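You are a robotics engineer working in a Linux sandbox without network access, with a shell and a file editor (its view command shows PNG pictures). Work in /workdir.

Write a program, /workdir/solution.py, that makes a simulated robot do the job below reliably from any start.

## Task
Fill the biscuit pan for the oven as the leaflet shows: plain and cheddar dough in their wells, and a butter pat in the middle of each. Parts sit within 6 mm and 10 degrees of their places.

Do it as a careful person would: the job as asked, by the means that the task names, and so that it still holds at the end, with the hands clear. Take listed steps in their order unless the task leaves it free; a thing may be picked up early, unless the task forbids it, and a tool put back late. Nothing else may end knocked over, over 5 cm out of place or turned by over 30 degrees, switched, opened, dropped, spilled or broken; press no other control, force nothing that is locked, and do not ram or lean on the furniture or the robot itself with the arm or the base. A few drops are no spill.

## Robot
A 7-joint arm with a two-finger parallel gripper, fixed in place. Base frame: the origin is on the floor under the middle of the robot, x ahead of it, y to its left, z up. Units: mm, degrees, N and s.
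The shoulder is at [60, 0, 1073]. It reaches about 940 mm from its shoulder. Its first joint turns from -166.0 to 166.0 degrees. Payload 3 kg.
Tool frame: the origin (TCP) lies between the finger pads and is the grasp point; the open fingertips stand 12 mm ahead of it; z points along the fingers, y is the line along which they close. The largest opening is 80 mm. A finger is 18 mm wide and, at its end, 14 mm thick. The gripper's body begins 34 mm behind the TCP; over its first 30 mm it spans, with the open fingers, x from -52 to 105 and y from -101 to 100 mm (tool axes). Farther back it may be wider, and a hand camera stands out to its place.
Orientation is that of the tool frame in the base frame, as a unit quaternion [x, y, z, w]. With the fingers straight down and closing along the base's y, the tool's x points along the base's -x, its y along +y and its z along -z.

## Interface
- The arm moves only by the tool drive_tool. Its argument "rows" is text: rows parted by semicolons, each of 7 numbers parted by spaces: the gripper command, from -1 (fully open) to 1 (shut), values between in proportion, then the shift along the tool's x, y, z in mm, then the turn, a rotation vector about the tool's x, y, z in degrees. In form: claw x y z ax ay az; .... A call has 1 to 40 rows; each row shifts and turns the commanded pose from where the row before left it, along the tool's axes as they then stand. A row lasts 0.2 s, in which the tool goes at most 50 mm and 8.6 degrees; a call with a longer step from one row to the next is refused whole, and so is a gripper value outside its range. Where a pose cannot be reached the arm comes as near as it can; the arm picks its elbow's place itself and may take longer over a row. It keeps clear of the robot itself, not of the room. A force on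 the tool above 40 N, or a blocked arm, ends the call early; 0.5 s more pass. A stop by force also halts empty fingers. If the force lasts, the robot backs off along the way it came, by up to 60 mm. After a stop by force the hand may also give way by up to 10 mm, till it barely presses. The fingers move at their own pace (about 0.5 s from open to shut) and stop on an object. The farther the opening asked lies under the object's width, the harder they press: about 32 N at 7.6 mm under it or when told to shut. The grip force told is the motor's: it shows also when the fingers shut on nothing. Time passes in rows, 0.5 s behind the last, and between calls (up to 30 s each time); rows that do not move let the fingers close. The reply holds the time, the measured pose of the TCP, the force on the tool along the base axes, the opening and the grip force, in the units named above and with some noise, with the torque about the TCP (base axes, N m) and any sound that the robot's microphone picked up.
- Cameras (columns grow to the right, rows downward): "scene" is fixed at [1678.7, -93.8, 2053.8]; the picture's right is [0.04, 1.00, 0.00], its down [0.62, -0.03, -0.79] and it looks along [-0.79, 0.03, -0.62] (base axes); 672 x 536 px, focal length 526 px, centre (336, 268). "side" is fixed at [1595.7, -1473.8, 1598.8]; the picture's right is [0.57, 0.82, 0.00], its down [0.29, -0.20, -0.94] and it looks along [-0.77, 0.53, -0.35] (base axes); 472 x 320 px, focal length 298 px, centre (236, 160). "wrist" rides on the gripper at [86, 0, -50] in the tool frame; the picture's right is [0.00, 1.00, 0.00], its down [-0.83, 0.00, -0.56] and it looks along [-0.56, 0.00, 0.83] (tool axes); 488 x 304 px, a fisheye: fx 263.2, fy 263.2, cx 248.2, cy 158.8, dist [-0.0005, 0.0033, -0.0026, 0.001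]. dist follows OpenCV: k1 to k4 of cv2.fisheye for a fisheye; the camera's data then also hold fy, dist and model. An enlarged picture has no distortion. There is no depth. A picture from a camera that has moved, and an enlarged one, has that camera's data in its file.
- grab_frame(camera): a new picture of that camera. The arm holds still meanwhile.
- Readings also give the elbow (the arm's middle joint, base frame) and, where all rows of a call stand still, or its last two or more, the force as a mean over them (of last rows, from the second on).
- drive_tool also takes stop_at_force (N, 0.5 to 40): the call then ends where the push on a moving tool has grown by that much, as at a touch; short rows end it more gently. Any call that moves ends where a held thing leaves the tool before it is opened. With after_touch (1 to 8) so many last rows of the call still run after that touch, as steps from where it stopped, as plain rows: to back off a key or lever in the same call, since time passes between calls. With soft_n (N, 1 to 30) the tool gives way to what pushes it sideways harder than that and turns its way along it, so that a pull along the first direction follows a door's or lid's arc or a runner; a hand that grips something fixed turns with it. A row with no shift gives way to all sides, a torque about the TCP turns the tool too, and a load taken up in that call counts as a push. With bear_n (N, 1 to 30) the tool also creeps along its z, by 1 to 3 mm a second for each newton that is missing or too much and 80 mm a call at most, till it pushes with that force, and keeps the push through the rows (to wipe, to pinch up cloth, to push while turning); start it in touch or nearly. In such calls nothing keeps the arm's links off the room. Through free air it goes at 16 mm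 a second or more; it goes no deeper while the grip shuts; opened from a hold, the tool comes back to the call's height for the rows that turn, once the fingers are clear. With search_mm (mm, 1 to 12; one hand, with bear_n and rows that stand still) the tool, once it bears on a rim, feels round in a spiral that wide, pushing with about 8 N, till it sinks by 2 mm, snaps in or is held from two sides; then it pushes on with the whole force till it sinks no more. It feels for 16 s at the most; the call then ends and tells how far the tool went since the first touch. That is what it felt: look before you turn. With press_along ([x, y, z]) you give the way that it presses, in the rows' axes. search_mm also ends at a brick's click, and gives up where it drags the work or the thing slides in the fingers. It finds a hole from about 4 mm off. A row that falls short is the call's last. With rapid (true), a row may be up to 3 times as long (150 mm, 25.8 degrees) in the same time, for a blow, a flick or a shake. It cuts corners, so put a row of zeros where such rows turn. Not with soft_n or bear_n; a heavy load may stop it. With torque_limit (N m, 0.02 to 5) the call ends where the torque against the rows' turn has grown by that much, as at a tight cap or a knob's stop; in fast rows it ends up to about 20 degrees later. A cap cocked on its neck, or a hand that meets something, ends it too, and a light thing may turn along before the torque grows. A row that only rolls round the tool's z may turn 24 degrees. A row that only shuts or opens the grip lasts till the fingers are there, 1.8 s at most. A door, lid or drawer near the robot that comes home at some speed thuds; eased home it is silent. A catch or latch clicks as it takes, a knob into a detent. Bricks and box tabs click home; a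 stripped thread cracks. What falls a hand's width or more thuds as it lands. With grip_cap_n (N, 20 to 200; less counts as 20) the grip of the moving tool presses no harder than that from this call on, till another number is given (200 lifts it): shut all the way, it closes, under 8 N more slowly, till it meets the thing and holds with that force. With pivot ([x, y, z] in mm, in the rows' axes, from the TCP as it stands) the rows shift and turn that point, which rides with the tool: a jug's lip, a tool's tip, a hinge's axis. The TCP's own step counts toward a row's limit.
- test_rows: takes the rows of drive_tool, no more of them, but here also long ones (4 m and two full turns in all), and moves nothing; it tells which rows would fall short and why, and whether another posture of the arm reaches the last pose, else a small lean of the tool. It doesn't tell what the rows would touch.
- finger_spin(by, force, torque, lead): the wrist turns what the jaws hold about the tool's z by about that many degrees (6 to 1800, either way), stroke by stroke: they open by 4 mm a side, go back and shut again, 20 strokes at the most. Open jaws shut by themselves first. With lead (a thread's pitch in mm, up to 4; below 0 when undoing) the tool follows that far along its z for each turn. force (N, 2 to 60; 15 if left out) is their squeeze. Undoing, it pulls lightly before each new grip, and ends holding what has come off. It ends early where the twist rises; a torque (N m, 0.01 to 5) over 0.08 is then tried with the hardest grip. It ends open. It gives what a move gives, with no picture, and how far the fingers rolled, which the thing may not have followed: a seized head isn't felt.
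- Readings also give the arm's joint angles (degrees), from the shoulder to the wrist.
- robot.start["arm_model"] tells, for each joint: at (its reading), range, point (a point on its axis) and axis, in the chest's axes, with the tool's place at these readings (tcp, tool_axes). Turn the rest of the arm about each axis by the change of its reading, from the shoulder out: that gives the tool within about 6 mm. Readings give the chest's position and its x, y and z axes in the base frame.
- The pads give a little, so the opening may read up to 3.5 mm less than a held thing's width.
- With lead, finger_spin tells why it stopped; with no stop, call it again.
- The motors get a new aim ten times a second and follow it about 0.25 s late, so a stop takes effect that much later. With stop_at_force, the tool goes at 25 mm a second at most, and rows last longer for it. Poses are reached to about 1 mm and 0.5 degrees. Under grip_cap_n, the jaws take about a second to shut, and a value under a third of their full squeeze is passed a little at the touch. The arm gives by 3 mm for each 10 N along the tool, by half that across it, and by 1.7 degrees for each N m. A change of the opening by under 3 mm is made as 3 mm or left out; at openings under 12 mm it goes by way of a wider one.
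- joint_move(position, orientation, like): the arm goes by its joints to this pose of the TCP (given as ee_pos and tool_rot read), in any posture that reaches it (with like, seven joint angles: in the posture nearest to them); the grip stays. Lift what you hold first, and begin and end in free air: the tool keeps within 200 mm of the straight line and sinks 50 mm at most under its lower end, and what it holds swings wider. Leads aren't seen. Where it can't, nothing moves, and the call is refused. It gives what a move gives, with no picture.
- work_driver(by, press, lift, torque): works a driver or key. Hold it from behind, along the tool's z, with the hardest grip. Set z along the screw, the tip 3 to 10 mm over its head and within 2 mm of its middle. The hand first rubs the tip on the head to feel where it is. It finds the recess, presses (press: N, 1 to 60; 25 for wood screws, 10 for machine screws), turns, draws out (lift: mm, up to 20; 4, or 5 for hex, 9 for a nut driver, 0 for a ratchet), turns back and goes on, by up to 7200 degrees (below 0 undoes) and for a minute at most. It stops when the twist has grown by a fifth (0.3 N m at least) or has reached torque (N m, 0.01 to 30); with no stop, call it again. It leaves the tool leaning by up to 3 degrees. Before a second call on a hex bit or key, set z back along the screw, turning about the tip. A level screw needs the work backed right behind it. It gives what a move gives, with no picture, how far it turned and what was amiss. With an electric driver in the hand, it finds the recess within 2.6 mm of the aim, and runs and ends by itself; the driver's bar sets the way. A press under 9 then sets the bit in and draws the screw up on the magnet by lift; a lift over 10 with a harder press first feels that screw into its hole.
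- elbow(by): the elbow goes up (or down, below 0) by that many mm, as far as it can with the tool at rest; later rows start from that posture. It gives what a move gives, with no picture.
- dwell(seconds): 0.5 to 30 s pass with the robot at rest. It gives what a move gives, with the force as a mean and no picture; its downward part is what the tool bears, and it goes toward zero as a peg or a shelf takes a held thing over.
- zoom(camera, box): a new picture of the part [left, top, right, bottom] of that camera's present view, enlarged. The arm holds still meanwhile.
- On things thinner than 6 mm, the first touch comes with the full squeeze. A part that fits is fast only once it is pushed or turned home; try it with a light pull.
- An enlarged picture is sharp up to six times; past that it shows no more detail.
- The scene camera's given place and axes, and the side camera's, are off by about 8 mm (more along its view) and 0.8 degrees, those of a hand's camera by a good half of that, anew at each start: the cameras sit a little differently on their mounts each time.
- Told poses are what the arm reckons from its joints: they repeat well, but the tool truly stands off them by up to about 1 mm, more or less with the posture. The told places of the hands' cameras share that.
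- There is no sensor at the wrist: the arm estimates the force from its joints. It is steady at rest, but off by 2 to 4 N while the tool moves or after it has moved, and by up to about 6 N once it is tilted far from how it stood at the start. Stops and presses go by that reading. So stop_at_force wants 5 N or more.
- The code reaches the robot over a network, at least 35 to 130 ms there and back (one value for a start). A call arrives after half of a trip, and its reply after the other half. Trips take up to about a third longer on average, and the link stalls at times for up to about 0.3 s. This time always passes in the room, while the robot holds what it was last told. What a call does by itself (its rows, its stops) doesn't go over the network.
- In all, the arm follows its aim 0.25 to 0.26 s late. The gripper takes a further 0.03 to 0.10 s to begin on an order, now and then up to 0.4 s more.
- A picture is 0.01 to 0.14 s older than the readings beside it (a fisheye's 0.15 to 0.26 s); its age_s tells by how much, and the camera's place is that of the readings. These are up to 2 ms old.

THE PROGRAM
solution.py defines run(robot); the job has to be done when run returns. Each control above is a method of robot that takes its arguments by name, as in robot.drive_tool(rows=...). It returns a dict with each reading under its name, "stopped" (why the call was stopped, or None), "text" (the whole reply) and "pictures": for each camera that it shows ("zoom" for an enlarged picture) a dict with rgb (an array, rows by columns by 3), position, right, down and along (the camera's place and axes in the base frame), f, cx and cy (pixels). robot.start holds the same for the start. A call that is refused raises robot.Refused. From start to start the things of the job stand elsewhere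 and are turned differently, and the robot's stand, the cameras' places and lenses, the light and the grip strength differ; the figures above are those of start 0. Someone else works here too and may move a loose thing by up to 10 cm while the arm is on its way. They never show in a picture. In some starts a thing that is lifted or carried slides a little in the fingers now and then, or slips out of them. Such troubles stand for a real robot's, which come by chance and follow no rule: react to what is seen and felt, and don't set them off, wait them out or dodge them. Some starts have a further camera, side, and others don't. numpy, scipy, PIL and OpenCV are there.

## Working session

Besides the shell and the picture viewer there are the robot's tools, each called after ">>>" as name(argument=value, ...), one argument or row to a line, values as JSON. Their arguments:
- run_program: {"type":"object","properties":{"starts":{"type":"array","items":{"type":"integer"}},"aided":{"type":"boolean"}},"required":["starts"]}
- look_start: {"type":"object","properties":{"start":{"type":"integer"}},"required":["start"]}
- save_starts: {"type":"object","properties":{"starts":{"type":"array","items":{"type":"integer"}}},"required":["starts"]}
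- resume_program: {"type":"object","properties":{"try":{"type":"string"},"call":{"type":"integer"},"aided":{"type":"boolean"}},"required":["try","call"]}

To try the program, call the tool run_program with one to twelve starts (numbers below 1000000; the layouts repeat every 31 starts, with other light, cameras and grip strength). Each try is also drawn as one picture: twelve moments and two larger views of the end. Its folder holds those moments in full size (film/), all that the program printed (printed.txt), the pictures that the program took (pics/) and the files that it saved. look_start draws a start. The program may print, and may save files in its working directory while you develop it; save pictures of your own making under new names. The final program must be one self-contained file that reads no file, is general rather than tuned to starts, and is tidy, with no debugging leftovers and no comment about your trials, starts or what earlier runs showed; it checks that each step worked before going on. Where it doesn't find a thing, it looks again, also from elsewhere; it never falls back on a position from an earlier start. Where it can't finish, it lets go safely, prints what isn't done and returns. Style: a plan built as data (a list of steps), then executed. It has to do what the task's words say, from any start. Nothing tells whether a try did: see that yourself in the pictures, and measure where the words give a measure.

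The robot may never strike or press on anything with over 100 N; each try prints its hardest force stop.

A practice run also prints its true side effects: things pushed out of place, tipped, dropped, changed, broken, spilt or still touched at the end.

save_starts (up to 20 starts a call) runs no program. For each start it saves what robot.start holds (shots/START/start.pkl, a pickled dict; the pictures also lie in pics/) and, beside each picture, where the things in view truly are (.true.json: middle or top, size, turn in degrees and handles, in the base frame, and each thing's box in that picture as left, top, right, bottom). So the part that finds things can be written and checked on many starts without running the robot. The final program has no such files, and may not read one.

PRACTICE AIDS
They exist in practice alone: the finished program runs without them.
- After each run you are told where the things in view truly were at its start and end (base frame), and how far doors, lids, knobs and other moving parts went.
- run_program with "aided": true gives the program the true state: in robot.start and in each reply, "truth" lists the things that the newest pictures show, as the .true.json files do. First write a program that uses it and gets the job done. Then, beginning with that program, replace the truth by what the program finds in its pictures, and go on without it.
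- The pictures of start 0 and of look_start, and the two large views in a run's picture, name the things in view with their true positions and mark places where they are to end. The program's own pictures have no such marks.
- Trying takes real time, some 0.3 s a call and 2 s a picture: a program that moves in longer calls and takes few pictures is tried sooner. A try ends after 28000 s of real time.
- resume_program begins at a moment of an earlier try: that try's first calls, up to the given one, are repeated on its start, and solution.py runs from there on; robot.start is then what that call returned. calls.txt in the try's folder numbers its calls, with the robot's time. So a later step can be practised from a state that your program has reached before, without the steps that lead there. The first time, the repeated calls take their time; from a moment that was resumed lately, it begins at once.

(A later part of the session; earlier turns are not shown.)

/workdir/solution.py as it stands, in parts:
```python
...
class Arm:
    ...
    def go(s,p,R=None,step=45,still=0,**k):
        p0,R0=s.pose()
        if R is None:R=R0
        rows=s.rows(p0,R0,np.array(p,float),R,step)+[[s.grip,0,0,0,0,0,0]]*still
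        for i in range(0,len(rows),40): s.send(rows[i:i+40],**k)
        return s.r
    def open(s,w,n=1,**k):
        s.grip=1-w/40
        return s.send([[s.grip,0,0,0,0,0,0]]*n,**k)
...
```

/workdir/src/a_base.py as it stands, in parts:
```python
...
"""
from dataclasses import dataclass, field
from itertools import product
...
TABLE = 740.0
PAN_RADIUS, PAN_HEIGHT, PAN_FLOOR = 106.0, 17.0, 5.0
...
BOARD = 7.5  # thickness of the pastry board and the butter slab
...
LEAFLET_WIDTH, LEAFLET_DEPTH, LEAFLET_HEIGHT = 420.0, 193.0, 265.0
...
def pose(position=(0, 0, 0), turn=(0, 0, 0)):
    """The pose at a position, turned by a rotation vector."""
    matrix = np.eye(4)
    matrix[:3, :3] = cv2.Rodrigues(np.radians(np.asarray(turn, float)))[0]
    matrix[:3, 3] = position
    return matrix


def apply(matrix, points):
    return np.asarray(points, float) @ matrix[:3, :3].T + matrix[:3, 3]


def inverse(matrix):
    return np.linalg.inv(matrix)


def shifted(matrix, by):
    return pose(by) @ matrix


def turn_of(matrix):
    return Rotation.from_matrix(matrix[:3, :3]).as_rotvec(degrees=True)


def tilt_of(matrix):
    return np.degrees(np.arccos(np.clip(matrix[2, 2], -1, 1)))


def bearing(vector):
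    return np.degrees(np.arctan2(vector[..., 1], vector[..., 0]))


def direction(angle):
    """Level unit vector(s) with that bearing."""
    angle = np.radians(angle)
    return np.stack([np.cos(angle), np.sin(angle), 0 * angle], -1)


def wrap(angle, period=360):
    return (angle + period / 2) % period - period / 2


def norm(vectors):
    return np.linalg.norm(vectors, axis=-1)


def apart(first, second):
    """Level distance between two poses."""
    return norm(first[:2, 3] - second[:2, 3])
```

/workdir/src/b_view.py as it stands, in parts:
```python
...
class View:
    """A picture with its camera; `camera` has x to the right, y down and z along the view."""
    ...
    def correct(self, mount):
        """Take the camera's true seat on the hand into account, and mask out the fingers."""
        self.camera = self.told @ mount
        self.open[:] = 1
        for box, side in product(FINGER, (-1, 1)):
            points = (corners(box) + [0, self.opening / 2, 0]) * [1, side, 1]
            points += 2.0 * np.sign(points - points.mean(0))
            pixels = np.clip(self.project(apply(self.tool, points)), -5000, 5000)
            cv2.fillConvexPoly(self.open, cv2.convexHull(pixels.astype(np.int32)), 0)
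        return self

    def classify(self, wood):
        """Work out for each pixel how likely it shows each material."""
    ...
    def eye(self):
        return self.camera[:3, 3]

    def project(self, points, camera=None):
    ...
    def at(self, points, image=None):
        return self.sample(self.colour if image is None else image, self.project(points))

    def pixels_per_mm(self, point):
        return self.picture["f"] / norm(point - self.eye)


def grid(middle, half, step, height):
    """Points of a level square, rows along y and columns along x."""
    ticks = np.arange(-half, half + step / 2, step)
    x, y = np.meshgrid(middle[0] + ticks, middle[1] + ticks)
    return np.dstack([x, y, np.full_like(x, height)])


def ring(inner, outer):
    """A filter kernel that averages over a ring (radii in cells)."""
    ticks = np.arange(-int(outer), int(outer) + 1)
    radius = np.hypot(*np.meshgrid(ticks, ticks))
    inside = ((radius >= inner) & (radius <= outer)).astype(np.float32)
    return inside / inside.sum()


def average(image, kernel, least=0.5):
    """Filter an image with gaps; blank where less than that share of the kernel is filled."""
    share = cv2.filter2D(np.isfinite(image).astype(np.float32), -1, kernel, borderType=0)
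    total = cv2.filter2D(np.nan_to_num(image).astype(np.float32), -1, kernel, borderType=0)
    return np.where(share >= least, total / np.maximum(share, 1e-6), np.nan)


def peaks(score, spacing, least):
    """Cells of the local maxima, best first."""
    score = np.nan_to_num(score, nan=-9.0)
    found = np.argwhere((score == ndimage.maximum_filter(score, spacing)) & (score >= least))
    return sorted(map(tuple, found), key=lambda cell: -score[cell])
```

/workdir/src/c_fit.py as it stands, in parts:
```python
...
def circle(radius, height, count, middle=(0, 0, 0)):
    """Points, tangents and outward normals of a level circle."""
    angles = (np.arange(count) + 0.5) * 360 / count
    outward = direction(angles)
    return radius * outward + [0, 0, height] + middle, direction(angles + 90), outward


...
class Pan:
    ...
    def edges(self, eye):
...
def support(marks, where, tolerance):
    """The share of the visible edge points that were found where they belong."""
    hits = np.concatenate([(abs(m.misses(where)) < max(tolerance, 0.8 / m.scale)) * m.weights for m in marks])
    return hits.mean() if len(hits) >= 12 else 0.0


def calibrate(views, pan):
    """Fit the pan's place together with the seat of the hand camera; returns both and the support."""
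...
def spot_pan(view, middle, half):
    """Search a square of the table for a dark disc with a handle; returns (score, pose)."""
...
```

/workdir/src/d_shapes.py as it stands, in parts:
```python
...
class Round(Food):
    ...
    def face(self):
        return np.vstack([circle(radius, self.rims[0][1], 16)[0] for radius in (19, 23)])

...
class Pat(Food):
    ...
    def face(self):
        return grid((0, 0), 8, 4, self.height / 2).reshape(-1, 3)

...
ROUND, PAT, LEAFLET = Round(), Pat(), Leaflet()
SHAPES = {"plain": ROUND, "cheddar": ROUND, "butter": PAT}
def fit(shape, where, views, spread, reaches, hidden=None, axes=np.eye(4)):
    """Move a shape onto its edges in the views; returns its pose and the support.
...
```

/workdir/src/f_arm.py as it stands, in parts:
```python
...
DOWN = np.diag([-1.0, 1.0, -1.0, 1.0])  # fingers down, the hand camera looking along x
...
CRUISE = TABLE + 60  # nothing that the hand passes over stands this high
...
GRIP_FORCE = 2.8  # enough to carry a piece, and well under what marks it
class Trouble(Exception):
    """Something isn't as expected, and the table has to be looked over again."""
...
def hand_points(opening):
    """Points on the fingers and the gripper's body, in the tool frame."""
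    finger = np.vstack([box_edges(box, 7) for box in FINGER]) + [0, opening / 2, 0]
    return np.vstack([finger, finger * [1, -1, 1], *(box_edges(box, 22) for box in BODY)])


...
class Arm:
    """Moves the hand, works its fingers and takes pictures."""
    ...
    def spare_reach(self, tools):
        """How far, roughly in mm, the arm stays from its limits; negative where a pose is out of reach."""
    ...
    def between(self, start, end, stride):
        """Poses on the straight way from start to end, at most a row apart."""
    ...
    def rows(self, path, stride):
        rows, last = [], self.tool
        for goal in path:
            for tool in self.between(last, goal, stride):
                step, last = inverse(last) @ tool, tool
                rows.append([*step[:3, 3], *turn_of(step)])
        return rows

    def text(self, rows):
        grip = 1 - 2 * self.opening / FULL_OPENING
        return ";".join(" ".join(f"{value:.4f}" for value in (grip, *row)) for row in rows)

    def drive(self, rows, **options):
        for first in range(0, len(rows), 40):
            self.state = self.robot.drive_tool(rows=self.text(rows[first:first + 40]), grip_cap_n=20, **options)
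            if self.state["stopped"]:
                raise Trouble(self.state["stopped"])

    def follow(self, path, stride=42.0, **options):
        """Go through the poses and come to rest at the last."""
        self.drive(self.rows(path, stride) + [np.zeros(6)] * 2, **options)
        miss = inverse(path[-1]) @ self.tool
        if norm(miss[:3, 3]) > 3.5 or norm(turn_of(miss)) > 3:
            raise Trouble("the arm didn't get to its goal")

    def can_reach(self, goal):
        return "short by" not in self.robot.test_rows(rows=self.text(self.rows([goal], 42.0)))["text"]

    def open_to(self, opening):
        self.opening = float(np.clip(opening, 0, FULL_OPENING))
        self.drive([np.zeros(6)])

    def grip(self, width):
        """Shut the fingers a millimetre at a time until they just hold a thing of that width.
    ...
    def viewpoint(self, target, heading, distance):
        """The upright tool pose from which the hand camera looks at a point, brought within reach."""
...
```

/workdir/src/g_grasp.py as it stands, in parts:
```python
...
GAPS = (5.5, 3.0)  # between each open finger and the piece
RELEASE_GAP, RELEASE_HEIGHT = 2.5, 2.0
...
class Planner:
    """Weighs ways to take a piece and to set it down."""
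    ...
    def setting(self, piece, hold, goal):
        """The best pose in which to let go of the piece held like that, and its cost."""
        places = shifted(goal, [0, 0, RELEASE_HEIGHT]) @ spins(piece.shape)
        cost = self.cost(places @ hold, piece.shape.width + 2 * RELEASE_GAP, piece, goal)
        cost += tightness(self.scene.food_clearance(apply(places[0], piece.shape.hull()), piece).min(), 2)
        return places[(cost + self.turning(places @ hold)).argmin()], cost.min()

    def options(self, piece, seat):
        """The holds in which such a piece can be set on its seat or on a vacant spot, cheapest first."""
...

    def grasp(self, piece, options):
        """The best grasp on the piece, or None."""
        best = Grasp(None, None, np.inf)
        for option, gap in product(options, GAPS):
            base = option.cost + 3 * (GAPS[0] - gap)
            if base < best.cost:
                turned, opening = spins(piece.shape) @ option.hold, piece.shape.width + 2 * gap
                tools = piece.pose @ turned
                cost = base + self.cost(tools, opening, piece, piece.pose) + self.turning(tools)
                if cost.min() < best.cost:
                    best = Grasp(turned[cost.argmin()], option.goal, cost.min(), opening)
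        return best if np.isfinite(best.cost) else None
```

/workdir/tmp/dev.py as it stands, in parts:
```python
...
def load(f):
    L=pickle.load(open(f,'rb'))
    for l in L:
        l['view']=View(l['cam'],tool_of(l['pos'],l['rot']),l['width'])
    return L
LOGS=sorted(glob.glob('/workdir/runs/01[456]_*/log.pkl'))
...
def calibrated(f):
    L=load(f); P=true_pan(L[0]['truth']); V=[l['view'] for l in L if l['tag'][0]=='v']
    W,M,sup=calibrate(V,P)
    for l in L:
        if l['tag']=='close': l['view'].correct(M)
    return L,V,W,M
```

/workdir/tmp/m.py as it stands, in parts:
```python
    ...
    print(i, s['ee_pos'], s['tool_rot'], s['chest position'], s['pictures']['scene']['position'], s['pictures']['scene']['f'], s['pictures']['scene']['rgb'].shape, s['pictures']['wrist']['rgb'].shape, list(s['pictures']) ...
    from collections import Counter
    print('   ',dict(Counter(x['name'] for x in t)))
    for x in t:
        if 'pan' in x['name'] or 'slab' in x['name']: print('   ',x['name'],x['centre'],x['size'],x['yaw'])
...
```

```bash
cd /workdir; python3 - <<'E'
p='/workdir/src/b_view.py'; s=open(p).read()
s=s.replace('''            points += 2.0 * np.sign(points - points.mean(0))
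            pixels = np.clip(self.project(apply(self.tool, points)), -5000, 5000)
            cv2.fillConvexPoly(self.open, cv2.convexHull(pixels.astype(np.int32)), 0)
        return self
''','''            self.blank(self.open, apply(self.tool, points), 3.0)
        return self

    def blank(self, image, points, margin):
        """Clear the part of an image that a body with these corners covers."""
        outward = points - points.mean(0)
        pixels = self.project(points + margin * outward / norm(outward)[:, None])
        cv2.fillConvexPoly(image, cv2.convexHull(np.clip(pixels, -5000, 5000).astype(np.int32)), 0)
''')
open(p,'w').write(s)
p='/workdir/src/f_arm.py'; s=open(p).read()
s=s.replace('''    def drive(self, rows, **options):
        for first in range(0, len(rows), 40):
            self.state = self.robot.drive_tool(rows=self.text(rows[first:first + 40]), grip_cap_n=20, **options)
            if self.state["stopped"]:
                raise Trouble(self.state["stopped"])

''','''    def drive(self, rows, **options):
        self.state = self.robot.drive_tool(rows=self.text(rows), grip_cap_n=20, **options)

''')
s=s.replace('''        self.drive(self.rows(path, stride) + [np.zeros(6)] * 2, **options)
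''','''        rows = self.rows(path, stride) + [np.zeros(6)] * 2
        for first in range(0, len(rows), 40):
            self.drive(rows[first:first + 40], **options)
            if self.state["stopped"]:
                raise Trouble(self.state["stopped"])
''')
open(p,'w').write(s)
E
cat > src/e_scene.py <<'E'
# ---------------------------------------------------------------- what lies on the table


@dataclass(frozen=True)
class Step:
    """Put a piece of this kind into that well."""
    kind: str
    well: int

    def __str__(self):
        return f"{self.kind} for well {self.well}"


@dataclass(eq=False)
class Piece:
    kind: str
    pose: np.ndarray
    views: list = field(default_factory=list)  # the views that show it where it lies now

    @property
    def shape(self):
        return SHAPES[self.kind]

    @property
    def middle(self):
        return self.pose[:3, 3]

    def hull(self):
        return apply(self.pose, self.shape.hull())

    def distance(self, points):
        return self.shape.distance(apply(inverse(self.pose), points))


def layers(views, points, material, within=480):
    """For each view, how likely it shows a material at these points; blank where it is too far."""
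    return np.array([np.where(norm(points - view.eye) < within, view.at(points, view.materials[material]), np.nan)
                     for view in views])


def mean_of(stack, least=1):
    """The mean along the first axis, where at least so many values are there."""
    count = np.isfinite(stack).sum(0)
    return np.where(count >= least, np.nansum(stack, 0) / np.maximum(count, 1), np.nan)


def tint(views, kind, where):
    """The share of a piece's top that has the colour of its kind; blank where no view shows it."""
    return mean_of(layers(views, apply(where, SHAPES[kind].face()), kind).ravel(), 16)


def showing(views, kind, where):
    """The nearest of the views that have that place in sight."""
    views = [view for view in views if np.isfinite(tint([view], kind, where))]
    return sorted(views, key=lambda view: -view.pixels_per_mm(where[:3, 3]))[:5]


def wood_colour(views, pan):
    """The colour of the table round the pan, by which the light's cast is taken out."""
    points = apply(pan, np.vstack([circle(radius, 0, 90)[0] for radius in (120, 128)]))
    return np.nanmedian(np.vstack([view.at(points) for view in views]), 0)


class Scene:
    """What the pictures have shown: the pan, the leaflet, the food and any other clutter."""

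    def __init__(self):
        self.pan = self.leaflet = self.clutter = None
        self.pieces = []
        self.vacant = {ROUND: [], PAT: []}  # flat spots from which a piece has been taken

    # ---- places in the pan

    def occupant(self, shape, well):
        """The piece of that shape in or over the well, if any."""
        middle = self.pan @ pose(WELLS[well])
        return next((piece for piece in self.pieces if piece.shape is shape and apart(piece.pose, middle) < 20), None)

    def seat(self, step):
        """Where the step's piece belongs: a pat lies midway between the middles of its well and its dough."""
        seat = self.pan @ pose(WELLS[step.well] + [0, 0, PAN_FLOOR + ROUND.height / 2])
        if SHAPES[step.kind] is PAT:
            dough = self.occupant(ROUND, step.well)
            offset = (dough.middle - seat[:3, 3]) / 2 if dough else np.zeros(3)
            seat = shifted(seat, [*offset[:2], (ROUND.height + PAT.height) / 2])
        return seat

    def is_done(self, step):
        piece = self.occupant(SHAPES[step.kind], step.well)
        if piece is None or piece.kind != step.kind:
            return False
        miss = inverse(self.seat(step)) @ piece.pose
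        square = piece.shape is ROUND or abs(wrap(bearing(miss[:, 0]), 90)) < 6.5
        return norm(miss[:2, 3]) < (5 if piece.shape is ROUND else 3.8) and abs(miss[2, 3]) < 3.5 \
            and tilt_of(miss) < 7 and square

    # ---- room for the hand

    def food_clearance(self, points, ignore):
        """Distance from the points to the nearest other piece, as far as that is near."""
        nearest = np.full(points.shape[:-1], np.inf)
        for piece in self.pieces:
            if piece is not ignore:
                near = norm(points - piece.middle) < piece.shape.width
                nearest[near] = np.minimum(nearest[near], piece.distance(points[near]))
        return nearest

    def pan_clearance(self, points):
        return PAN.distance(apply(inverse(self.pan), points))

    def leaflet_clearance(self, points):
        if self.leaflet is None:
            return np.full(points.shape[:-1], np.inf)
        return LEAFLET.distance(apply(inverse(self.leaflet), points))

    def cluttered(self, points):
        """How likely the points lie inside something that is neither food nor the pan."""
        origin, steps, cells = self.clutter
        return ndimage.map_coordinates(cells, np.moveaxis((points - origin) / steps, -1, 0)[::-1], order=1)

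    def strangers(self, view, points):
        """How much food shows at these points that is none of the known pieces."""
        food = sum(view.materials[kind] for kind in SHAPES)
        for piece in self.pieces:
            view.blank(food, piece.hull(), 4.0)
        return mean_of(view.at(points, food))

    # ---- measuring pieces

    def hiding(self, subject):
        """A test for which points the other things hide from a view."""
        def hidden(view, points):
            way = view.eye - points
            rays = points + np.array([2, 4, 7, 11, 16, 22, 30, 40, 52])[:, None, None] * way / norm(way)[:, None]
            covered = self.food_clearance(rays, subject) < 0.3
            return (covered if subject is None else covered | (self.pan_clearance(rays) < 0)).any(0)
        return hidden

    def floors(self, where):
        """Heights on which a piece may rest at that place."""
        if apart(where, self.pan) < PAN_RADIUS:
            return TABLE + np.array([PAN_FLOOR, PAN_HEIGHT, PAN_FLOOR + ROUND.height])
        return TABLE + np.array([0, BOARD])

    def measure(self, piece, start, views):
        """Fit the piece to the views, lying flat or, where that fits clearly better, tilted.

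        Returns its pose and the support.
        """
        shape, hidden = piece.shape, self.hiding(piece)
        free = fit(shape, start, views, [5, 5, 4, 10, 10, 15], (6, 3, 2, 1.5), hidden)
        top, spin = apply(free[0], [0, 0, shape.height / 2]), pose(turn=[0, 0, bearing(free[0][:, 0])])
        flat = max((fit(shape, pose([*top[:2], floor + shape.height / 2]) @ spin, views,
                        [5, 5, FIXED, FIXED, FIXED, 10], (5, 2.5, 1.5), hidden)
                    for floor in self.floors(free[0])), key=lambda result: result[1])
        if flat[1] > max(0.88, free[1] - 0.03):
            return flat
        tilted = [fit(shape, pose(top, 18 * direction(angle)) @ spin @ pose([0, 0, -shape.height / 2]), views,
                      [5, 5, 4, 10, 10, 15], (4, 3, 2, 1.5), hidden) for angle in np.arange(0, 360, 60.0)]
        best = max([free] + [result for result in tilted if apart(result[0], free[0]) < 12],
                   key=lambda result: result[1])
        return flat if flat[1] > best[1] - (0.12 if tilt_of(best[0]) < 6 else 0.04) else best

    def confirm(self, piece, views, least):
        """Bring a piece up to date with new views; tells whether they show it about where it was."""
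        views = showing(views, piece.kind, piece.pose)
        if not views:
            return False
        where, share = self.measure(piece, piece.pose, views)
        if not (share > least and tint(views, piece.kind, where) > 0.45):
            return False
        if piece.views and norm(where[:3, 3] - piece.middle) < 3:
            views = showing(views + piece.views, piece.kind, where)
            where = self.measure(piece, where, views)[0]
        piece.pose, piece.views = where, views
        return True

    def candidates(self, kind, views):
        """Places that have the colour and size of that kind, best first."""
        shape = SHAPES[kind]
        step, middle = 2.5, apply(self.pan, [60, -40, 0])
        inner, outer = (ring(4, 9), ring(13, 16)) if shape is ROUND else (ring(0, 3.6), ring(8, 10))
        tops = TABLE + shape.height + np.array([-2, 6, 17, 31])
        scores = []
        for top in tops:
            points = grid(middle, 460, step, top)
            share = mean_of(layers(views, points, kind), 2)
            score = average(share, inner, 0.7) - 0.6 * np.nan_to_num(average(share, outer))
            score[self.leaflet_clearance(points) < 5] = 0
            if top > tops[1]:
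                score[norm(points - self.pan[:3, 3]) > PAN_RADIUS + 40] = 0
            scores.append(np.nan_to_num(score))
        for cell in peaks(np.max(scores, 0), 9, 0.3)[:16]:
            top = tops[np.argmax([score[cell] for score in scores])]
            yield np.array([*points[cell][:2], top - shape.height / 2])

    def discover(self, kind, views, wanted):
        """Add so many of the pieces of that kind that the views show and that aren't known yet."""
        shape, found = SHAPES[kind], {}
        for middle in self.candidates(kind, views):
            piece = Piece(kind, pose(middle), showing(views, kind, pose(middle)))
            if not piece.views or any(other.shape is shape and norm(other.middle - middle) < 0.7 * shape.width
                                      for other in [*self.pieces, *found]):
                continue
            if shape is PAT:
                tries = [fit(PAT, pose(middle, [0, 0, turn]), piece.views, [4, 4, 3, 2, 2, 15], (4, 2.5, 1.5))
                         for turn in (0, 30, 60)]
                piece.pose = max(tries, key=lambda result: result[1])[0]
            piece.pose, share = self.measure(piece, piece.pose, piece.views)
            colour = tint(piece.views, kind, piece.pose)
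            if share > 0.45 and colour > 0.5:
                found[piece] = share + colour
        self.pieces += sorted(found, key=found.get, reverse=True)[:wanted]

    # ---- looking over the whole table

    def find_leaflet(self, views):
        """Find the leaflet by its lower edge, which crosses the table beyond the handle."""
        step, half = 3.0, LEAFLET_WIDTH / 2
        points = grid(apply(self.pan, [300, -50, 0]), 480, step, TABLE)
        paper = np.nan_to_num(1 - mean_of(layers(views, points, "wood", 700)), nan=0.5)
        probes = [(x, y, np.sign(x)) for x in (-16, -5, 5, 16) for y in np.linspace(-half, half, 43)]
        probes += [(x, side * (half + y), -2 * np.sign(y))
                   for x in (3, 8, 13) for side in (-1, 1) for y in (-24, -14, -5, 5, 14, 24)]
        probes, weights = np.array(probes) * [1, 1, 0], np.array(probes)[:, 2]
        shifts = np.array(list(product(np.arange(220, 380, 4), np.arange(-240, 120, 6), [0])))
        best, self.leaflet = 0.2, None
        for turn in np.arange(-12, 12.1, 1.5):
            cells = (apply(self.pan, apply(pose(turn=[0, 0, turn]), probes) + shifts[:, None]) - points[0, 0]) / step
            scores = ndimage.map_coordinates(paper, [cells[..., 1], cells[..., 0]], order=1) @ weights
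            scores *= 2 / abs(weights).sum()
            if scores.max() > best:
                best, self.leaflet = scores.max(), self.pan @ pose(shifts[scores.argmax()], [0, 0, turn])

    def map_clutter(self, views):
        """Keep the low cells through which no view sees bare wood, other than food and the pan."""
        steps = np.array([4.0, 4.0, 8.0])
        points = np.array([grid(apply(self.pan, [60, -40, 0]), 440, steps[0], TABLE + 2 + steps[2] * level)
                           for level in range(6)])
        wood = np.fmax.reduce(layers(views, points.reshape(-1, *points.shape[2:]), "wood")).reshape(points.shape[:-1])
        cells = np.nan_to_num(1 - wood, nan=0.3)
        cells[(self.food_clearance(points, None) < 6) | (self.pan_clearance(points * [1, 1, 0] + [0, 0, TABLE]) < 8)] = 0
        self.clutter = (points[0, 0, 0], steps, cells)

    def update(self, pan, views, wanted):
        """Take in a fresh set of views; tells whether they show all the pieces wanted."""
        for piece in self.pieces:
            if apart(piece.pose, self.pan) < PAN_RADIUS and norm(pan - self.pan).max() > 3:
                piece.pose, piece.views = pan @ inverse(self.pan) @ piece.pose, []
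        self.pan = pan
        self.find_leaflet(views)
        self.pieces = [piece for piece in self.pieces if self.confirm(piece, views, 0.45)]
        for kind, number in wanted.items():
            missing = number - sum(piece.kind == kind for piece in self.pieces)
            if missing > 0:
                self.discover(kind, views, missing)
        self.map_clutter(views)
        return len(self.pieces) == sum(wanted.values())


E
sed -i 's/^SHAPES = {"plain": ROUND.*/&\nFIXED = 0.001  # the spread of what a fit may not change/' src/d_shapes.py
cat > src/h_job.py <<'E'
# ---------------------------------------------------------------- the job

# As on the leaflet: plain in the middle and every other well, cheddar between, then a pat on each.
PLAN = [*(Step("plain", well) for well in (0, 2, 4, 6)),
        *(Step("cheddar", well) for well in (1, 3, 5)),
        *(Step("butter", well) for well in range(7))]
# Where the hand camera looks, in the pan's frame: (x, y, heading, distance).
OVERVIEW = (30, 0, 0, 330)
SURVEY = [(0, 0, -90, 200), (-120, -190, -90, 280), (20, -170, -90, 320), (160, -200, -90, 280),
          (170, -190, 0, 300), (-70, -190, 0, 300), (0, 0, 0, 210), (200, 180, 0, 300),
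          (210, 180, 90, 280), (50, 170, 90, 280), (0, 0, 90, 200)]
SEARCH = [(-120, 120, 90, 320), (-220, -60, 90, 320), (-250, -120, -90, 320), (-150, -330, -90, 320),
          (80, -340, -90, 320), (250, -300, -40, 320), (260, 0, 0, 300), (320, 260, 30, 320), (120, 300, 70, 300)]
ATTEMPTS = 6
TOUCH = 8.0  # N, at which a slow move near the food ends


class Cook:
    def __init__(self, robot):
        self.robot, self.arm, self.scene = robot, Arm(robot), Scene()
        self.planner = Planner(self.arm, self.scene)
        self.mount = self.wood = None  # what the survey learns of the hand camera: its seat and its colours
        self.up_to_date = False
        self.held = self.hold = self.origin = None  # the piece in hand, the tool's pose on it, where it lay

    # ---- moving about

    def outline(self):
        """Points on the hand and on what it holds, in the tool frame."""
        points = hand_points(self.arm.opening)
        return np.vstack([points, apply(inverse(self.hold), self.held.shape.hull())]) if self.held else points

    def raised(self, tool):
        """The pose, lifted so that the hand and its load pass over everything on the table."""
        return shifted(tool, [0, 0, max(0.0, CRUISE - apply(tool, self.outline())[:, 2].min())])

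    def skirting(self, tool):
        """The pose, moved aside so that the hand keeps away from the leaflet."""
        points = self.outline()

        def room(tool):
            return self.scene.leaflet_clearance(apply(tool, points)).min()

        for _ in range(12):
            if room(tool) < 30:
                tool = max((shifted(tool, 6 * way) for way in direction(np.arange(0, 360, 30.0))), key=room)
        return tool

    def rise(self):
        above = self.raised(self.arm.tool)
        if above[2, 3] > self.arm.tool[2, 3] + 3:
            self.arm.follow([above], stride=12)

    def travel(self, goal):
        """Go over everything to above the goal."""
        self.rise()
        *way, goal = map(self.raised, self.arm.between(self.arm.tool, self.raised(goal), 38))
        self.arm.follow([*map(self.skirting, way), goal])

    def creep(self, *path, stride=5):
        self.arm.follow(path, stride, stop_at_force=TOUCH)

    # ---- looking

    def look(self, piece=None):
        """A view from the hand camera, enlarged on a piece if one is given."""
        view = self.arm.picture(piece.middle, piece.shape.width / 2 + 22) if piece else self.arm.picture()
        return view.correct(self.mount).classify(self.wood)

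    def visit(self, pan, stations):
        """Take a picture from each of the stations that the arm can get to."""
        views = []
        for x, y, heading, distance in stations:
            tool = self.arm.viewpoint(apply(pan, [x, y, PAN_HEIGHT]), bearing(pan[:, 0]) + heading, distance)
            if self.arm.spare_reach(tool) > 0:
                self.travel(tool)
                views.append(self.arm.picture().correct(np.eye(4)))
        return views

    def guesses(self):
        """Places where the pan may be: where it was, then what the cameras show as the arm moves round."""
        if self.scene.pan is not None:
            yield self.scene.pan
        middle = self.arm.shoulder + [300, 100, 0]
        for azimuth in (None, 70, 30, -10, -50):
            if azimuth is None:
                views = [View(self.robot.grab_frame(camera="scene")["pictures"]["scene"])]
            else:
                frame = pose([*self.arm.shoulder[:2], TABLE], [0, 0, azimuth])
                views = self.visit(frame, [(580, 0, 0, 400)])
                views.append(View(self.robot.grab_frame(camera="scene")["pictures"]["scene"]))
            score, pan = max((spot_pan(view, middle, 700) for view in views), key=lambda result: result[0])
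            if score > 0.5:
                yield pan

    def find_pan(self):
        """The pan's rough pose, and the view from above that shows it."""
        for guess in self.guesses():
            for view in self.visit(guess, [OVERVIEW]):
                score, pan = spot_pan(view, guess[:3, 3], 260)
                if score > 0.5:
                    return pan, view
        raise Trouble("the pan isn't to be seen")

    def survey(self):
        """Look over the table, and farther round it if a piece is missing."""
        for stations in (SURVEY, SEARCH + SURVEY):
            pan, first = self.find_pan()
            views = [first, *self.visit(pan, stations)]
            pan, self.mount, share = calibrate(views, pan)
            if share < 0.7:
                raise Trouble("the views don't agree on the pan")
            self.wood = wood_colour(views, pan)
            views = [view.classify(self.wood) for view in views]
            if self.scene.update(pan, views, Counter(step.kind for step in PLAN)):
                break
        self.up_to_date = True

    def inspect(self, piece):
        """Measure a piece from close by; tells whether it lay just as was thought."""
        before = piece.pose
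        if not self.scene.confirm(piece, [self.look(piece)], 0.6):
            raise Trouble("the piece isn't where it was")
        change = inverse(before) @ piece.pose
        return norm(change[:3, 3]) < 2.5 and norm(turn_of(change)) < 6

    def check_neighbours(self, piece, grasp):
        """Measure the pieces next to this one, and see that no other has come where the fingers will go."""
        view = self.look()
        for other in self.scene.pieces:
            if other is not piece and apart(other.pose, piece.pose) < piece.shape.width + other.shape.width:
                self.scene.confirm(other, [view], 0.7)
        fingers = apply(piece.pose @ grasp.hold, hand_points(grasp.opening))
        return not self.scene.strangers(view, fingers[fingers[:, 2] < piece.hull()[:, 2].max()]) > 0.2

    def check_hold(self):
        """See how the piece sits between the fingers now."""
        piece, tool = self.held, self.arm.tool
        piece.pose = tool @ inverse(self.hold)
        view = self.look(piece)
        where, share = max((fit(piece.shape, piece.pose, [view], [4, 0.3, 4, 1, 8, 1], reaches, axes=tool)
                            for reaches in ((3, 2, 1.5), (12, 8, 5, 3, 2, 1.5))), key=lambda result: result[1])
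        if share > 0.6 and tint([view], piece.kind, where) > 0.4:
            piece.pose, self.hold = where, inverse(where) @ tool
        elif self.arm.state["grasp_force"] < GRIP_FORCE / 2:
            raise Trouble("the piece has slipped out")

    def check_pan(self):
        view = self.look()
        view.blank(view.open, self.held.hull(), 4.0)
        where, share = fit(PAN, self.scene.pan, [view], [3, 3, FIXED, FIXED, FIXED, 2], (6, 3, 2),
                           self.scene.hiding(None))
        if share < 0.5 or apart(where, self.scene.pan) > 3.5:
            raise Trouble("the pan isn't where it was")

    # ---- handling

    def choose(self, step):
        """The piece to use for a step, with its grasp: a stray one in the pan first, else the easiest."""
        seated = [self.scene.occupant(SHAPES[other.kind], other.well) for other in PLAN if self.scene.is_done(other)]
        free = [piece for piece in self.scene.pieces if piece.kind == step.kind and piece not in seated]
        strays = [piece for piece in free if apart(piece.pose, self.scene.pan) < PAN_RADIUS + 10]
        for pieces in (strays, free):
            grasps = [(self.planner.grasp(piece, self.scene.seat(step)), piece) for piece in pieces]
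            grasps = [(grasp, piece) for grasp, piece in grasps if grasp]
            if grasps:
                return min(grasps, key=lambda pair: pair[0].cost)[1]
        return None

    def approach(self, piece, seat, wary):
        """Bring the open fingers just over the piece, looking until the grasp fits it; returns the grasp."""
        def plan():
            grasp = self.planner.grasp(piece, seat)
            if grasp is None:
                raise Trouble("there is no way to take the piece")
            self.travel(piece.pose @ grasp.hold)
            self.arm.open_to(grasp.opening)
            return grasp

        grasp = plan()
        for _ in range(4):
            steady = self.inspect(piece)
            if not self.check_neighbours(piece, grasp) and wary:
                raise Trouble("something has come close to the piece")
            grasp = plan()
            if steady:
                self.creep(piece.pose @ pose([0, 0, piece.shape.height / 2 + 9]) @ grasp.hold)
                if self.inspect(piece):
                    return grasp
                grasp = plan()
        raise Trouble("the looks at the piece don't agree")

    def take(self, piece, grasp):
        tool = piece.pose @ grasp.hold
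        if not self.arm.can_reach(tool):
            raise Trouble("the piece is out of reach")
        self.creep(piece.pose @ pose([0, 0, piece.shape.height / 2 + 6]) @ grasp.hold, tool, stride=3)
        self.held, self.hold, self.origin = piece, grasp.hold, piece.pose
        self.arm.grip(piece.shape.width)
        self.rise()
        if tilt_of(self.origin) < 1 and apart(self.origin, self.scene.pan) > PAN_RADIUS:
            self.scene.vacant[piece.shape].append(self.origin)

    def set_down(self, goal):
        """Carry the piece in hand to its goal, let go of it there and see how it lies."""
        def place():
            where, cost = self.planner.setting(piece, self.hold, goal)
            if not np.isfinite(cost):
                raise Trouble("there is no room to set the piece down")
            return where

        piece = self.held
        self.travel(place() @ self.hold)
        self.check_hold()
        if apart(goal, self.scene.pan) < PAN_RADIUS:
            self.check_pan()
        where = place()
        self.travel(where @ self.hold)
        over = shifted(where, [0, 0, piece.shape.height / 2])
        self.creep(over @ self.hold)
        self.check_hold()
        self.creep(over @ self.hold, where @ self.hold, stride=3)
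        self.release(shifted(where, [0, 0, -RELEASE_HEIGHT]))
        self.inspect(piece)

    def release(self, where):
        self.arm.open_to(self.arm.state["width"] + 2 * RELEASE_GAP)
        self.held.pose, self.held.views, self.held = where, [], None
        self.rise()

    def let_go(self):
        """Put back whatever is still in the hand."""
        if self.held:
            with suppress(Trouble, self.robot.Refused):
                if self.arm.state["grasp_force"] > GRIP_FORCE / 2:
                    back = shifted(self.origin, [0, 0, RELEASE_HEIGHT]) @ self.hold
                    self.travel(back)
                    self.creep(back, stride=3)
            with suppress(Trouble, self.robot.Refused):
                self.release(self.origin)

    def do(self, step):
        """Carry out one step; after any surprise, look over the table and try again."""
        wary = True
        for _ in range(ATTEMPTS):
            try:
                fresh = not self.up_to_date
                if fresh:
                    self.survey()
                if self.scene.is_done(step) or step.kind == "butter" and not self.scene.occupant(ROUND, step.well):
                    return
                piece = self.choose(step)
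                if piece is None and fresh:
                    return
                if piece is None:
                    raise Trouble("no piece can be taken")
                grasp = self.approach(piece, self.scene.seat(step), wary)
                self.take(piece, grasp)
                self.set_down(grasp.goal)
            except (Trouble, self.robot.Refused) as trouble:
                print(f"{step}: {trouble}")
                self.let_go()
                self.up_to_date = wary = False

    def remaining(self):
        """Look over the table afresh and list the steps that aren't done."""
        for _ in range(2):
            with suppress(Trouble, self.robot.Refused):
                self.survey()
                break
        return [step for step in PLAN if self.scene.pan is None or not self.scene.is_done(step)]


def run(robot):
    cook, steps = Cook(robot), PLAN
    for _ in range(2):
        for step in steps:
            cook.do(step)
        steps = cook.remaining()
        if not steps:
            print("The pan is filled.")
            return
    print("Not done:", "; ".join(map(str, steps)))
E
python3 - <<'E'
p='/workdir/src/a_base.py'; s=open(p).read()
s=s.replace("from dataclasses","from collections import Counter\nfrom contextlib import suppress\nfrom dataclasses")
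open(p,'w').write(s)
p='/workdir/src/g_grasp.py'; s=open(p).read()
s=s.replace('''    def grasp(self, piece, options):
        """The best grasp on the piece, or None."""''','''    def grasp(self, piece, seat):
        """The best grasp by which to bring the piece to its seat, or None."""''').replace("product(options, GAPS)","product(self.options(piece, seat), GAPS)")
open(p,'w').write(s)
E
mkdir -p dbg; cat > dbg/z_debug.py <<'E'


# ======== debugging harness
import pickle, time, traceback
_run = run
LOG = []
def _kind(t): return 'plain' if 'plain' in t['name'] else 'cheddar' if 'cheddar' in t['name'] else 'butter' if t['name']=='butter pat' else None
class Spy:
    def __init__(s, robot): s.r = robot; s.start = robot.start; s.Refused = robot.Refused; s.truth = robot.start.get('truth'); s.n = 0; s.maxf = 0
    def __getattr__(s, name):
        def call(**k):
            s.n += 1
            r = getattr(s.r, name)(**k)
            if name in ('zoom', 'grab_frame'): s.truth = r.get('truth')
            if 'grasp_force' in r: s.maxf = max(s.maxf, r['grasp_force'])
            return r
        return call
def _err(spy, piece):
    T = [t for t in spy.truth or [] if _kind(t) == piece.kind]
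    if not T: return ''
    t = min(T, key=lambda t: norm(piece.middle - t['centre']))
    e = piece.middle - t['centre']
    return f"err {e.round(1)} tilt {tilt_of(piece.pose):.0f}/{t['tilt']}" + (f" yaw {wrap(bearing(piece.pose[:,0])-t['yaw'],90):.1f}" if piece.kind == 'butter' else '')
def run(robot):
    spy = Spy(robot); np.set_printoptions(precision=1, suppress=True, linewidth=200)
    tag = ['']
    pic = Arm.picture
    def picture(self, *a):
        v = pic(self, *a)
        LOG.append(dict(tag=tag[0], cam=v.picture, pos=self.state['ee_pos'], rot=self.state['tool_rot'], width=self.state['width'], truth=spy.truth, n=spy.n, extra=dict(tag[1:])))
        return v
    Arm.picture = picture
    def wrap_method(cls, name, before=None, after=None):
        f = getattr(cls, name)
        def g(self, *a, **k):
            if before: before(self, *a)
            r = f(self, *a, **k)
            if after: after(self, r, *a)
            return r
        setattr(cls, name, g)
    def settag(name):
        def b(self, *a):
            tag[:] = [name, ('mount', self.mount), ('wood', self.wood), ('pan', self.scene.pan), ('hold', self.hold), ('pieces', [(p.kind, p.pose) for p in self.scene.pieces]),
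                      ('subject', next((self.scene.pieces.index(p) for p in (*a, self.held) if isinstance(p, Piece)), None))]
        return b
    def surveyed(self, r):
        print('survey', spy.n, 'pan', self.scene.pan[:2, 3], round(bearing(self.scene.pan[:, 0]), 1), 'n', len(self.scene.pieces), 'leaflet', None if self.scene.leaflet is None else (inverse(self.scene.pan) @ self.scene.leaflet)[:2, 3])
    wrap_method(Cook, 'survey', settag('survey'), surveyed)
    wrap_method(Cook, 'inspect', settag('inspect'), lambda self, r, p: print('   inspect', spy.n, r, p.middle, _err(spy, p)))
    wrap_method(Cook, 'check_neighbours', settag('neighbours'))
    wrap_method(Cook, 'check_pan', settag('pan'))
    wrap_method(Cook, 'check_hold', settag('hold'), lambda self, r: print('   hold', spy.n, inverse(self.hold)[:3, 3], 'F', self.arm.state['grasp_force'], _err(spy, self.held)))
    wrap_method(Cook, 'take', None, lambda self, r, p, g: print('   took', spy.n, 'lean', round(tilt_of(g.hold @ DOWN)), 'cost', round(g.cost), inverse(g.hold)[:3, 3], 'w', self.arm.state['width'], 'F', self.arm.state['grasp_force']))
    wrap_method(Cook, 'do', lambda self, s: print(s, 't', self.arm.state['t']))
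    t0 = time.time()
    try: _run(spy)
    except Exception: traceback.print_exc(); print(traceback.format_exc())
    print('calls', spy.n, 'max grip', spy.maxf, 'real', round(time.time() - t0), 'cpu', round(time.process_time()))
    pickle.dump(LOG, open('log.pkl', 'wb'))
E
cat > mk.sh <<'E'
#!/bin/bash
cd /workdir; cat src/*.py > solution.py
[ "$1" = final ] || cat dbg/z_debug.py >> solution.py
python3 -c "import ast;ast.parse(open('solution.py').read())"; wc -l solution.py
E
chmod +x mk.sh; ./mk.sh
cat > tmp/t8.py <<'E'
exec(open('/workdir/tmp/dev.py').read())
for f in LOGS[:3]:
    L,V,W,M=calibrated(f); t0=time.time()
    w=wood_colour(V,W); [v.classify(w) for v in V]
    S=Scene(); print(S.update(W,V,dict(plain=4,cheddar=3,butter=7)),len(S.pieces),time.time()-t0)
    t0=time.time();print(S.update(W,V,dict(plain=4,cheddar=3,butter=7)),len(S.pieces),time.time()-t0)
E
python3 tmp/t8.py
```

```text
1315 solution.py
False 13 9.50987982749939
False 13 11.990422248840332
False 12 7.4675068855285645
False 12 11.99802017211914
True 14 7.721167325973511
True 14 10.387146472930908
```

>>> run_program(
  starts=[1],
  aided=true,
)

```text
start 1: the program ran to its end; ended at 2434 s after 2167 calls; force stops 0; side effects: none; picture: runs/021_start1/film.png
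truly, at the start (base frame, mm): cast iron biscuit pan middle [470.0, 354.0, 748.0], turned 0.0 degrees; plain dough round middle [736.0, 188.0, 762.0], turned -86.0 degrees; butter pat middle [316.0, 318.0, 746.0], turned -12.0 degrees; plain dough round middle [719.0, 343.0, 762.0], turned -127.0 degrees; butter pat middle [267.0, 411.0, 753.0], turned 1.0 degrees; cheddar dough round middle [621.0, 181.0, 762.0], turned -176.0 degrees; butter pat middle [323.0, 438.0, 753.0], turned -1.0 degrees; plain dough round middle [714.0, 428.0, 762.0], turned -27.0 degrees; butter pat middle [267.0, 465.0, 753.0], turned 2.0 degrees; cheddar dough round middle [624.0, 274.0, 762.0], turned 83.0 degrees; butter pat middle [323.0, 492.0, 753.0], turned -3.0 degrees; plain dough round middle [633.0, 380.0, 762.0], turned 73.0 degrees; butter pat middle [207.0, 518.0, 746.0], turned -63.0 degrees; cheddar dough round middle [632.0, 505.0, 762.0], turned -86.0 degrees; butter pat middle [323.0, 546.0, 753.0], turned -4.0 degrees
truly, at the end (base frame, mm): cast iron biscuit pan middle [470.0, 354.0, 748.0], turned 0.0 degrees; plain dough round middle [412.0, 344.0, 759.0], turned -87.0 degrees; butter pat middle [316.0, 318.0, 746.0], turned -12.0 degrees; plain dough round middle [531.0, 343.0, 759.0], turned -95.0 degrees; butter pat middle [267.0, 411.0, 753.0], turned 1.0 degrees; cheddar dough round middle [621.0, 181.0, 762.0], turned -176.0 degrees; butter pat middle [323.0, 438.0, 753.0], turned -1.0 degrees; plain dough round middle [471.0, 241.0, 759.0], turned -43.0 degrees; butter pat middle [267.0, 465.0, 753.0], turned 2.0 degrees; cheddar dough round middle [624.0, 274.0, 762.0], turned 83.0 degrees; butter pat middle [323.0, 492.0, 753.0], turned -3.0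 degrees; plain dough round middle [472.0, 310.0, 759.0], turned 79.0 degrees; butter pat middle [207.0, 518.0, 746.0], turned -63.0 degrees; cheddar dough round middle [632.0, 505.0, 762.0], turned -86.0 degrees; butter pat middle [323.0, 546.0, 753.0], turned -4.0 degrees
 well 5: the pan isn't to be seen
cheddar for well 5: the pan isn't to be seen
cheddar for well 5: the pan isn't to be seen
cheddar for well 5: the pan isn't to be seen
cheddar for well 5: the pan isn't to be seen
butter for well 0 t 1635.3
butter for well 0: the pan isn't to be seen
butter for well 0: the pan isn't to be seen
butter for well 0: the pan isn't to be seen
butter for well 0: the pan isn't to be seen
butter for well 0: the pan isn't to be seen
butter for well 0: the pan isn't to be seen
butter for well 1 t 1741.3
butter for well 1: the pan isn't to be seen
butter for well 1: the pan isn't to be seen
butter for well 1: the pan isn't to be seen
butter for well 1: the pan isn't to be seen
butter for well 1: the pan isn't to be seen
butter for well 1: the pan isn't to be seen
butter for well 2 t 1855.6
butter for well 2: the pan isn't to be seen
butter for well 2: the pan isn't to be seen
butter for well 2: the pan isn't to be seen
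butter for well 2: the pan isn't to be seen
butter for well 2: the arm didn't get to its goal
butter for well 2: the pan isn't to be seen
butter for well 3 t 1952.5
butter for well 3: the pan isn't to be seen
butter for well 3: the pan isn't to be seen
butter for well 3: the pan isn't to be seen
butter for well 3: the pan isn't to be seen
butter for well 3: the pan isn't to be seen
butter for well 3: the pan isn't to be seen
butter for well 4 t 2059.4
butter for well 4: the pan isn't to be seen
butter for well 4: the pan isn't to be seen
butter for well 4: the pan isn't to be seen
butter for well 4: the pan isn't to be seen
butter for well 4: the pan isn't to be seen
butter for well 4: the pan isn't to be seen
butter for well 5 t 2168.8
butter for well 5: the pan isn't to be seen
butter for well 5: the pan isn't to be seen
butter for well 5: the pan isn't to be seen
butter for well 5: the pan isn't to be seen
butter for well 5: the pan isn't to be seen
butter for well 5: the pan isn't to be seen
butter for well 6 t 2284.1
butter for well 6: the pan isn't to be seen
butter for well 6: the pan isn't to be seen
butter for well 6: the pan isn't to be seen
butter for well 6: the pan isn't to be seen
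butter for well 6: the pan isn't to be seen
butter for well 6: the pan isn't to be seen
Not done: cheddar for well 1; cheddar for well 3; cheddar for well 5; butter for well 0; butter for well 1; butter for well 2; butter for well 3; butter for well 4; butter for well 5; butter for well 6
calls 2167 max grip 3.7 real 1989 cpu 97
```

```bash
cd /workdir; uniq -c runs/021_start1/printed.txt | head -70; ls -la runs/021_start1 | head -20
```

```text
      1 plain for well 0 t 0.0
      1 survey 25 pan [469.4 309.1] 89.9 n 14 leaflet [ 312. -114.]
      1    inspect 28 False [632.2 379.2 761.5] err [-0.8 -0.8 -0.5] tilt 0/0
      1    inspect 32 True [631.9 379.1 761.5] err [-1.1 -0.9 -0.5] tilt 0/0
      1    inspect 37 True [631.8 379.1 761.5] err [-1.2 -0.9 -0.5] tilt 0/0
      1    took 56 lean 0 cost 10 [ 0. -0. 10.] w 52.9 F 3.4
      1    hold 58 [-2.1  0.2 10.2] F 3.1 err [-3.6 -0.8 -0.8] tilt 4/0
      1    hold 62 [-2.   0.4 10. ] F 2.9 err [-3.4 -0.7 -1. ] tilt 0/3
      1    inspect 66 True [471.3 308.4 759. ] err [-0.7 -1.6 -0. ] tilt 0/0
      1 plain for well 2 t 89.3
      1    inspect 69 False [734.7 187.4 761.5] err [-1.3 -0.6 -0.5] tilt 0/0
      1    inspect 73 True [734.6 187.3 761.5] err [-1.4 -0.7 -0.5] tilt 0/0
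      1    inspect 78 True [734.2 187.2 761.5] err [-1.8 -0.8 -0.5] tilt 0/0
      1    took 94 lean 0 cost 11 [ 0. -0. 10.] w 53.7 F 2.7
      1    hold 96 [-0.6  0.3  9.5] F 2.9 err [-2.  -0.3  0.5] tilt 3/0
      1    hold 100 [-0.6  0.5  9.4] F 2.3 err [-2.1 -0.5 -0.1] tilt 0/3
      1    inspect 104 True [410.8 342.3 759. ] err [-1.2 -1.7 -0. ] tilt 0/0
      1 plain for well 4 t 133.8
      1    inspect 107 True [713.3 426.8 761.5] err [-0.7 -1.2 -0.5] tilt 0/0
      1    inspect 112 True [713.2 426.9 761.5] err [-0.8 -1.1 -0.5] tilt 0/0
      1    took 128 lean 0 cost 10 [ 0. -0. 10.] w 53.7 F 2.7
      1    hold 130 [-2.7  0.3 10.1] F 3.2 err [-2.3  1.4 -0.2] tilt 3/0
      1    hold 134 [-3.1  0.5 10.2] F 3.2 err [-3.1  1.9 -1.2] tilt 0/4
      1    inspect 138 True [469.7 240.1 759. ] err [-1.3 -0.9 -0. ] tilt 0/0
      1 plain for well 6 t 175.4
      1    inspect 141 False [718.3 342.2 761.5] err [-0.7 -0.8 -0.5] tilt 0/0
      1    inspect 145 True [718.1 342.3 761.5] err [-0.9 -0.7 -0.5] tilt 0/0
      1    inspect 150 True [718.1 342.4 761.5] err [-0.9 -0.6 -0.5] tilt 0/0
      1    took 169 lean 0 cost 10 [-0. -0. 10.] w 53.7 F 3.1
      1    hold 171 [-1.7  0.4  9.3] F 3.2 err [-2.5  0.2 -0.2] tilt 3/0
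      1    hold 175 [-1.5  0.6  9.1] F 3.7 err [-1.9 -0.6  0.6] tilt 0/3
      1    inspect 179 True [529.2 342.1 759. ] err [-1.8 -0.9 -0. ] tilt 0/0
      1 cheddar for well 1 t 222.7
      1    inspect 182 False [623.2 272.6 761.5] err [-0.8 -1.4 -0.5] tilt 0/0
      1    inspect 186 False [623.1 272.6 761.5] err [-0.9 -1.4 -0.5] tilt 0/0
      1    inspect 190 True [623.2 272.6 761.5] err [-0.8 -1.4 -0.5] tilt 0/0
      1    inspect 195 False [623.  272.6 761.5] err [-1.  -1.4 -0.5] tilt 0/0
      1    inspect 199 False [623.1 272.6 761.5] err [-0.9 -1.4 -0.5] tilt 0/0
      1 cheddar for well 1: the looks at the piece don't agree
      5 cheddar for well 1: the pan isn't to be seen
      1 cheddar for well 3 t 334.4
      6 cheddar for well 3: the pan isn't to be seen
      1 cheddar for well 5 t 442.8
      2 cheddar for well 5: the pan isn't to be seen
      1 cheddar for well 5: the arm didn't get to its goal
      3 cheddar for well 5: the pan isn't to be seen
      1 butter for well 0 t 533.6
      6 butter for well 0: the pan isn't to be seen
      1 butter for well 1 t 639.6
      3 butter for well 1: the pan isn't to be seen
      1 butter for well 1: the arm didn't get to its goal
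      2 butter for well 1: the pan isn't to be seen
      1 butter for well 2 t 736.0
      6 butter for well 2: the pan isn't to be seen
      1 butter for well 3 t 848.1
      6 butter for well 3: the pan isn't to be seen
      1 butter for well 4 t 956.9
      2 butter for well 4: the pan isn't to be seen
      1 butter for well 4: the arm didn't get to its goal
      3 butter for well 4: the pan isn't to be seen
      1 butter for well 5 t 1047.9
      6 butter for well 5: the pan isn't to be seen
      1 butter for well 6 t 1157.2
      6 butter for well 6: the pan isn't to be seen
      1 cheddar for well 1 t 1304.0
      6 cheddar for well 1: the pan isn't to be seen
      1 cheddar for well 3 t 1415.3
      6 cheddar for well 3: the pan isn't to be seen
      1 cheddar for well 5 t 1526.5
      6 cheddar for well 5: the pan isn't to be seen
total 331948
drwxr-xr-x  4 agent agent      4096 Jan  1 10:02 .
drwxr-xr-x 44 agent agent      4096 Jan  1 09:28 ..
-rw-r--r--  1 agent agent     51936 Jan  1  1970 calls.txt
drwxr-xr-x  2 agent agent      4096 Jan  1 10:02 film
-rw-r--r--  1 agent agent   1485327 Jan  1  1970 film.png
-rw-r--r--  1 agent agent 338185246 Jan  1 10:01 log.pkl
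drwxr-xr-x  2 agent agent     94208 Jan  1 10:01 pics
-rw-r--r--  1 agent agent      8419 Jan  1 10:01 printed.txt
-rw-r--r--  1 agent agent     60613 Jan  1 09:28 solution.py
```

```bash
cd /workdir; python3 - <<'E'
import pickle
L=pickle.load(open('runs/021_start1/log.pkl','rb'))
L=[l for l in L if l['n']<260]
pickle.dump(L,open('runs/021_start1/log.pkl','wb')); print(len(L),[(l['n'],l['tag']) for l in L])
E
cat >> tmp/dev.py <<'E'
def load2(f):
    L=load(f if f.endswith('.pkl') else f'/workdir/runs/{f}/log.pkl')
    for l in L:
        x=l['extra']; v=l['view']
        v.correct(x['mount'] if x.get('mount') is not None else np.eye(4))
        if x.get('wood') is not None: v.classify(x['wood'])
    return L
def scene_of(l):
    S=Scene(); S.pan=l['extra']['pan']; S.pieces=[Piece(k,p) for k,p in l['extra']['pieces']]
    i=l['extra']['subject']; return S,(None if i is None else S.pieces[i])
def draw(v,items,scale=1):
    im=cv2.resize(v.picture['rgb'][...,::-1].copy(),None,fx=scale,fy=scale,interpolation=cv2.INTER_CUBIC)
    for shape,where,col in items:
        pts=shape.edges(apply(inverse(where),v.eye))[0]
        for u in v.project(apply(where,pts)): cv2.circle(im,tuple(np.round((u+.5)*scale*16-8).astype(int).tolist()),16,col,-1,cv2.LINE_AA,4)
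    return im
def sheet(ims,cols,f='/workdir/tmp/a.png'):
    h=max(i.shape[0] for i in ims); w=max(i.shape[1] for i in ims)
    ims=[cv2.copyMakeBorder(i,0,h-i.shape[0],0,w-i.shape[1],0) for i in ims]; ims+=[ims[0]*0]*(-len(ims)%cols)
    cv2.imwrite(f,np.vstack([np.hstack(ims[k:k+cols]) for k in range(0,len(ims),cols)]))
E
cat > tmp/w1.py <<'E'
exec(open('/workdir/tmp/dev.py').read())
L=load2('021_start1'); ims=[]
for l in L:
    if l['n'] in (37,58,130,199,66):
        v=l['view']; S,p=scene_of(l)
        w=v.tool@inverse(l['extra']['hold']) if l['tag']=='hold' else p.pose
        ims.append(draw(v,[(ROUND,w,(0,0,255))]))
ims.append([l for l in L if l['tag']=='survey' and l['n']>199][0]['cam']['rgb'][...,::-1])
sheet(ims,3)
E
python3 tmp/w1.py
```

```text
75 [(3, 'survey'), (5, 'survey'), (7, 'survey'), (9, 'survey'), (11, 'survey'), (13, 'survey'), (15, 'survey'), (17, 'survey'), (19, 'survey'), (21, 'survey'), (23, 'survey'), (25, 'survey'), (28, 'inspect'), (29, 'neighbours'), (32, 'inspect'), (33, 'neighbours'), (37, 'inspect'), (58, 'hold'), (59, 'pan'), (62, 'hold'), (66, 'inspect'), (69, 'inspect'), (70, 'neighbours'), (73, 'inspect'), (74, 'neighbours'), (78, 'inspect'), (96, 'hold'), (97, 'pan'), (100, 'hold'), (104, 'inspect'), (107, 'inspect'), (108, 'neighbours'), (112, 'inspect'), (130, 'hold'), (131, 'pan'), (134, 'hold'), (138, 'inspect'), (141, 'inspect'), (142, 'neighbours'), (145, 'inspect'), (146, 'neighbours'), (150, 'inspect'), (171, 'hold'), (172, 'pan'), (175, 'hold'), (179, 'inspect'), (182, 'inspect'), (183, 'neighbours'), (186, 'inspect'), (187, 'neighbours'), (190, 'inspect'), (191, 'neighbours'), (195, 'inspect'), (199, 'inspect'), (200, 'neighbours'), (204, 'survey'), (207, 'survey'), (210, 'survey'), (212, 'survey'), (215, 'survey'), (218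, 'survey'), (221, 'survey'), (224, 'survey'), (227, 'survey'), (230, 'survey'), (233, 'survey'), (236, 'survey'), (239, 'survey'), (242, 'survey'), (244, 'survey'), (247, 'survey'), (250, 'survey'), (253, 'survey'), (256, 'survey'), (259, 'survey')]
```

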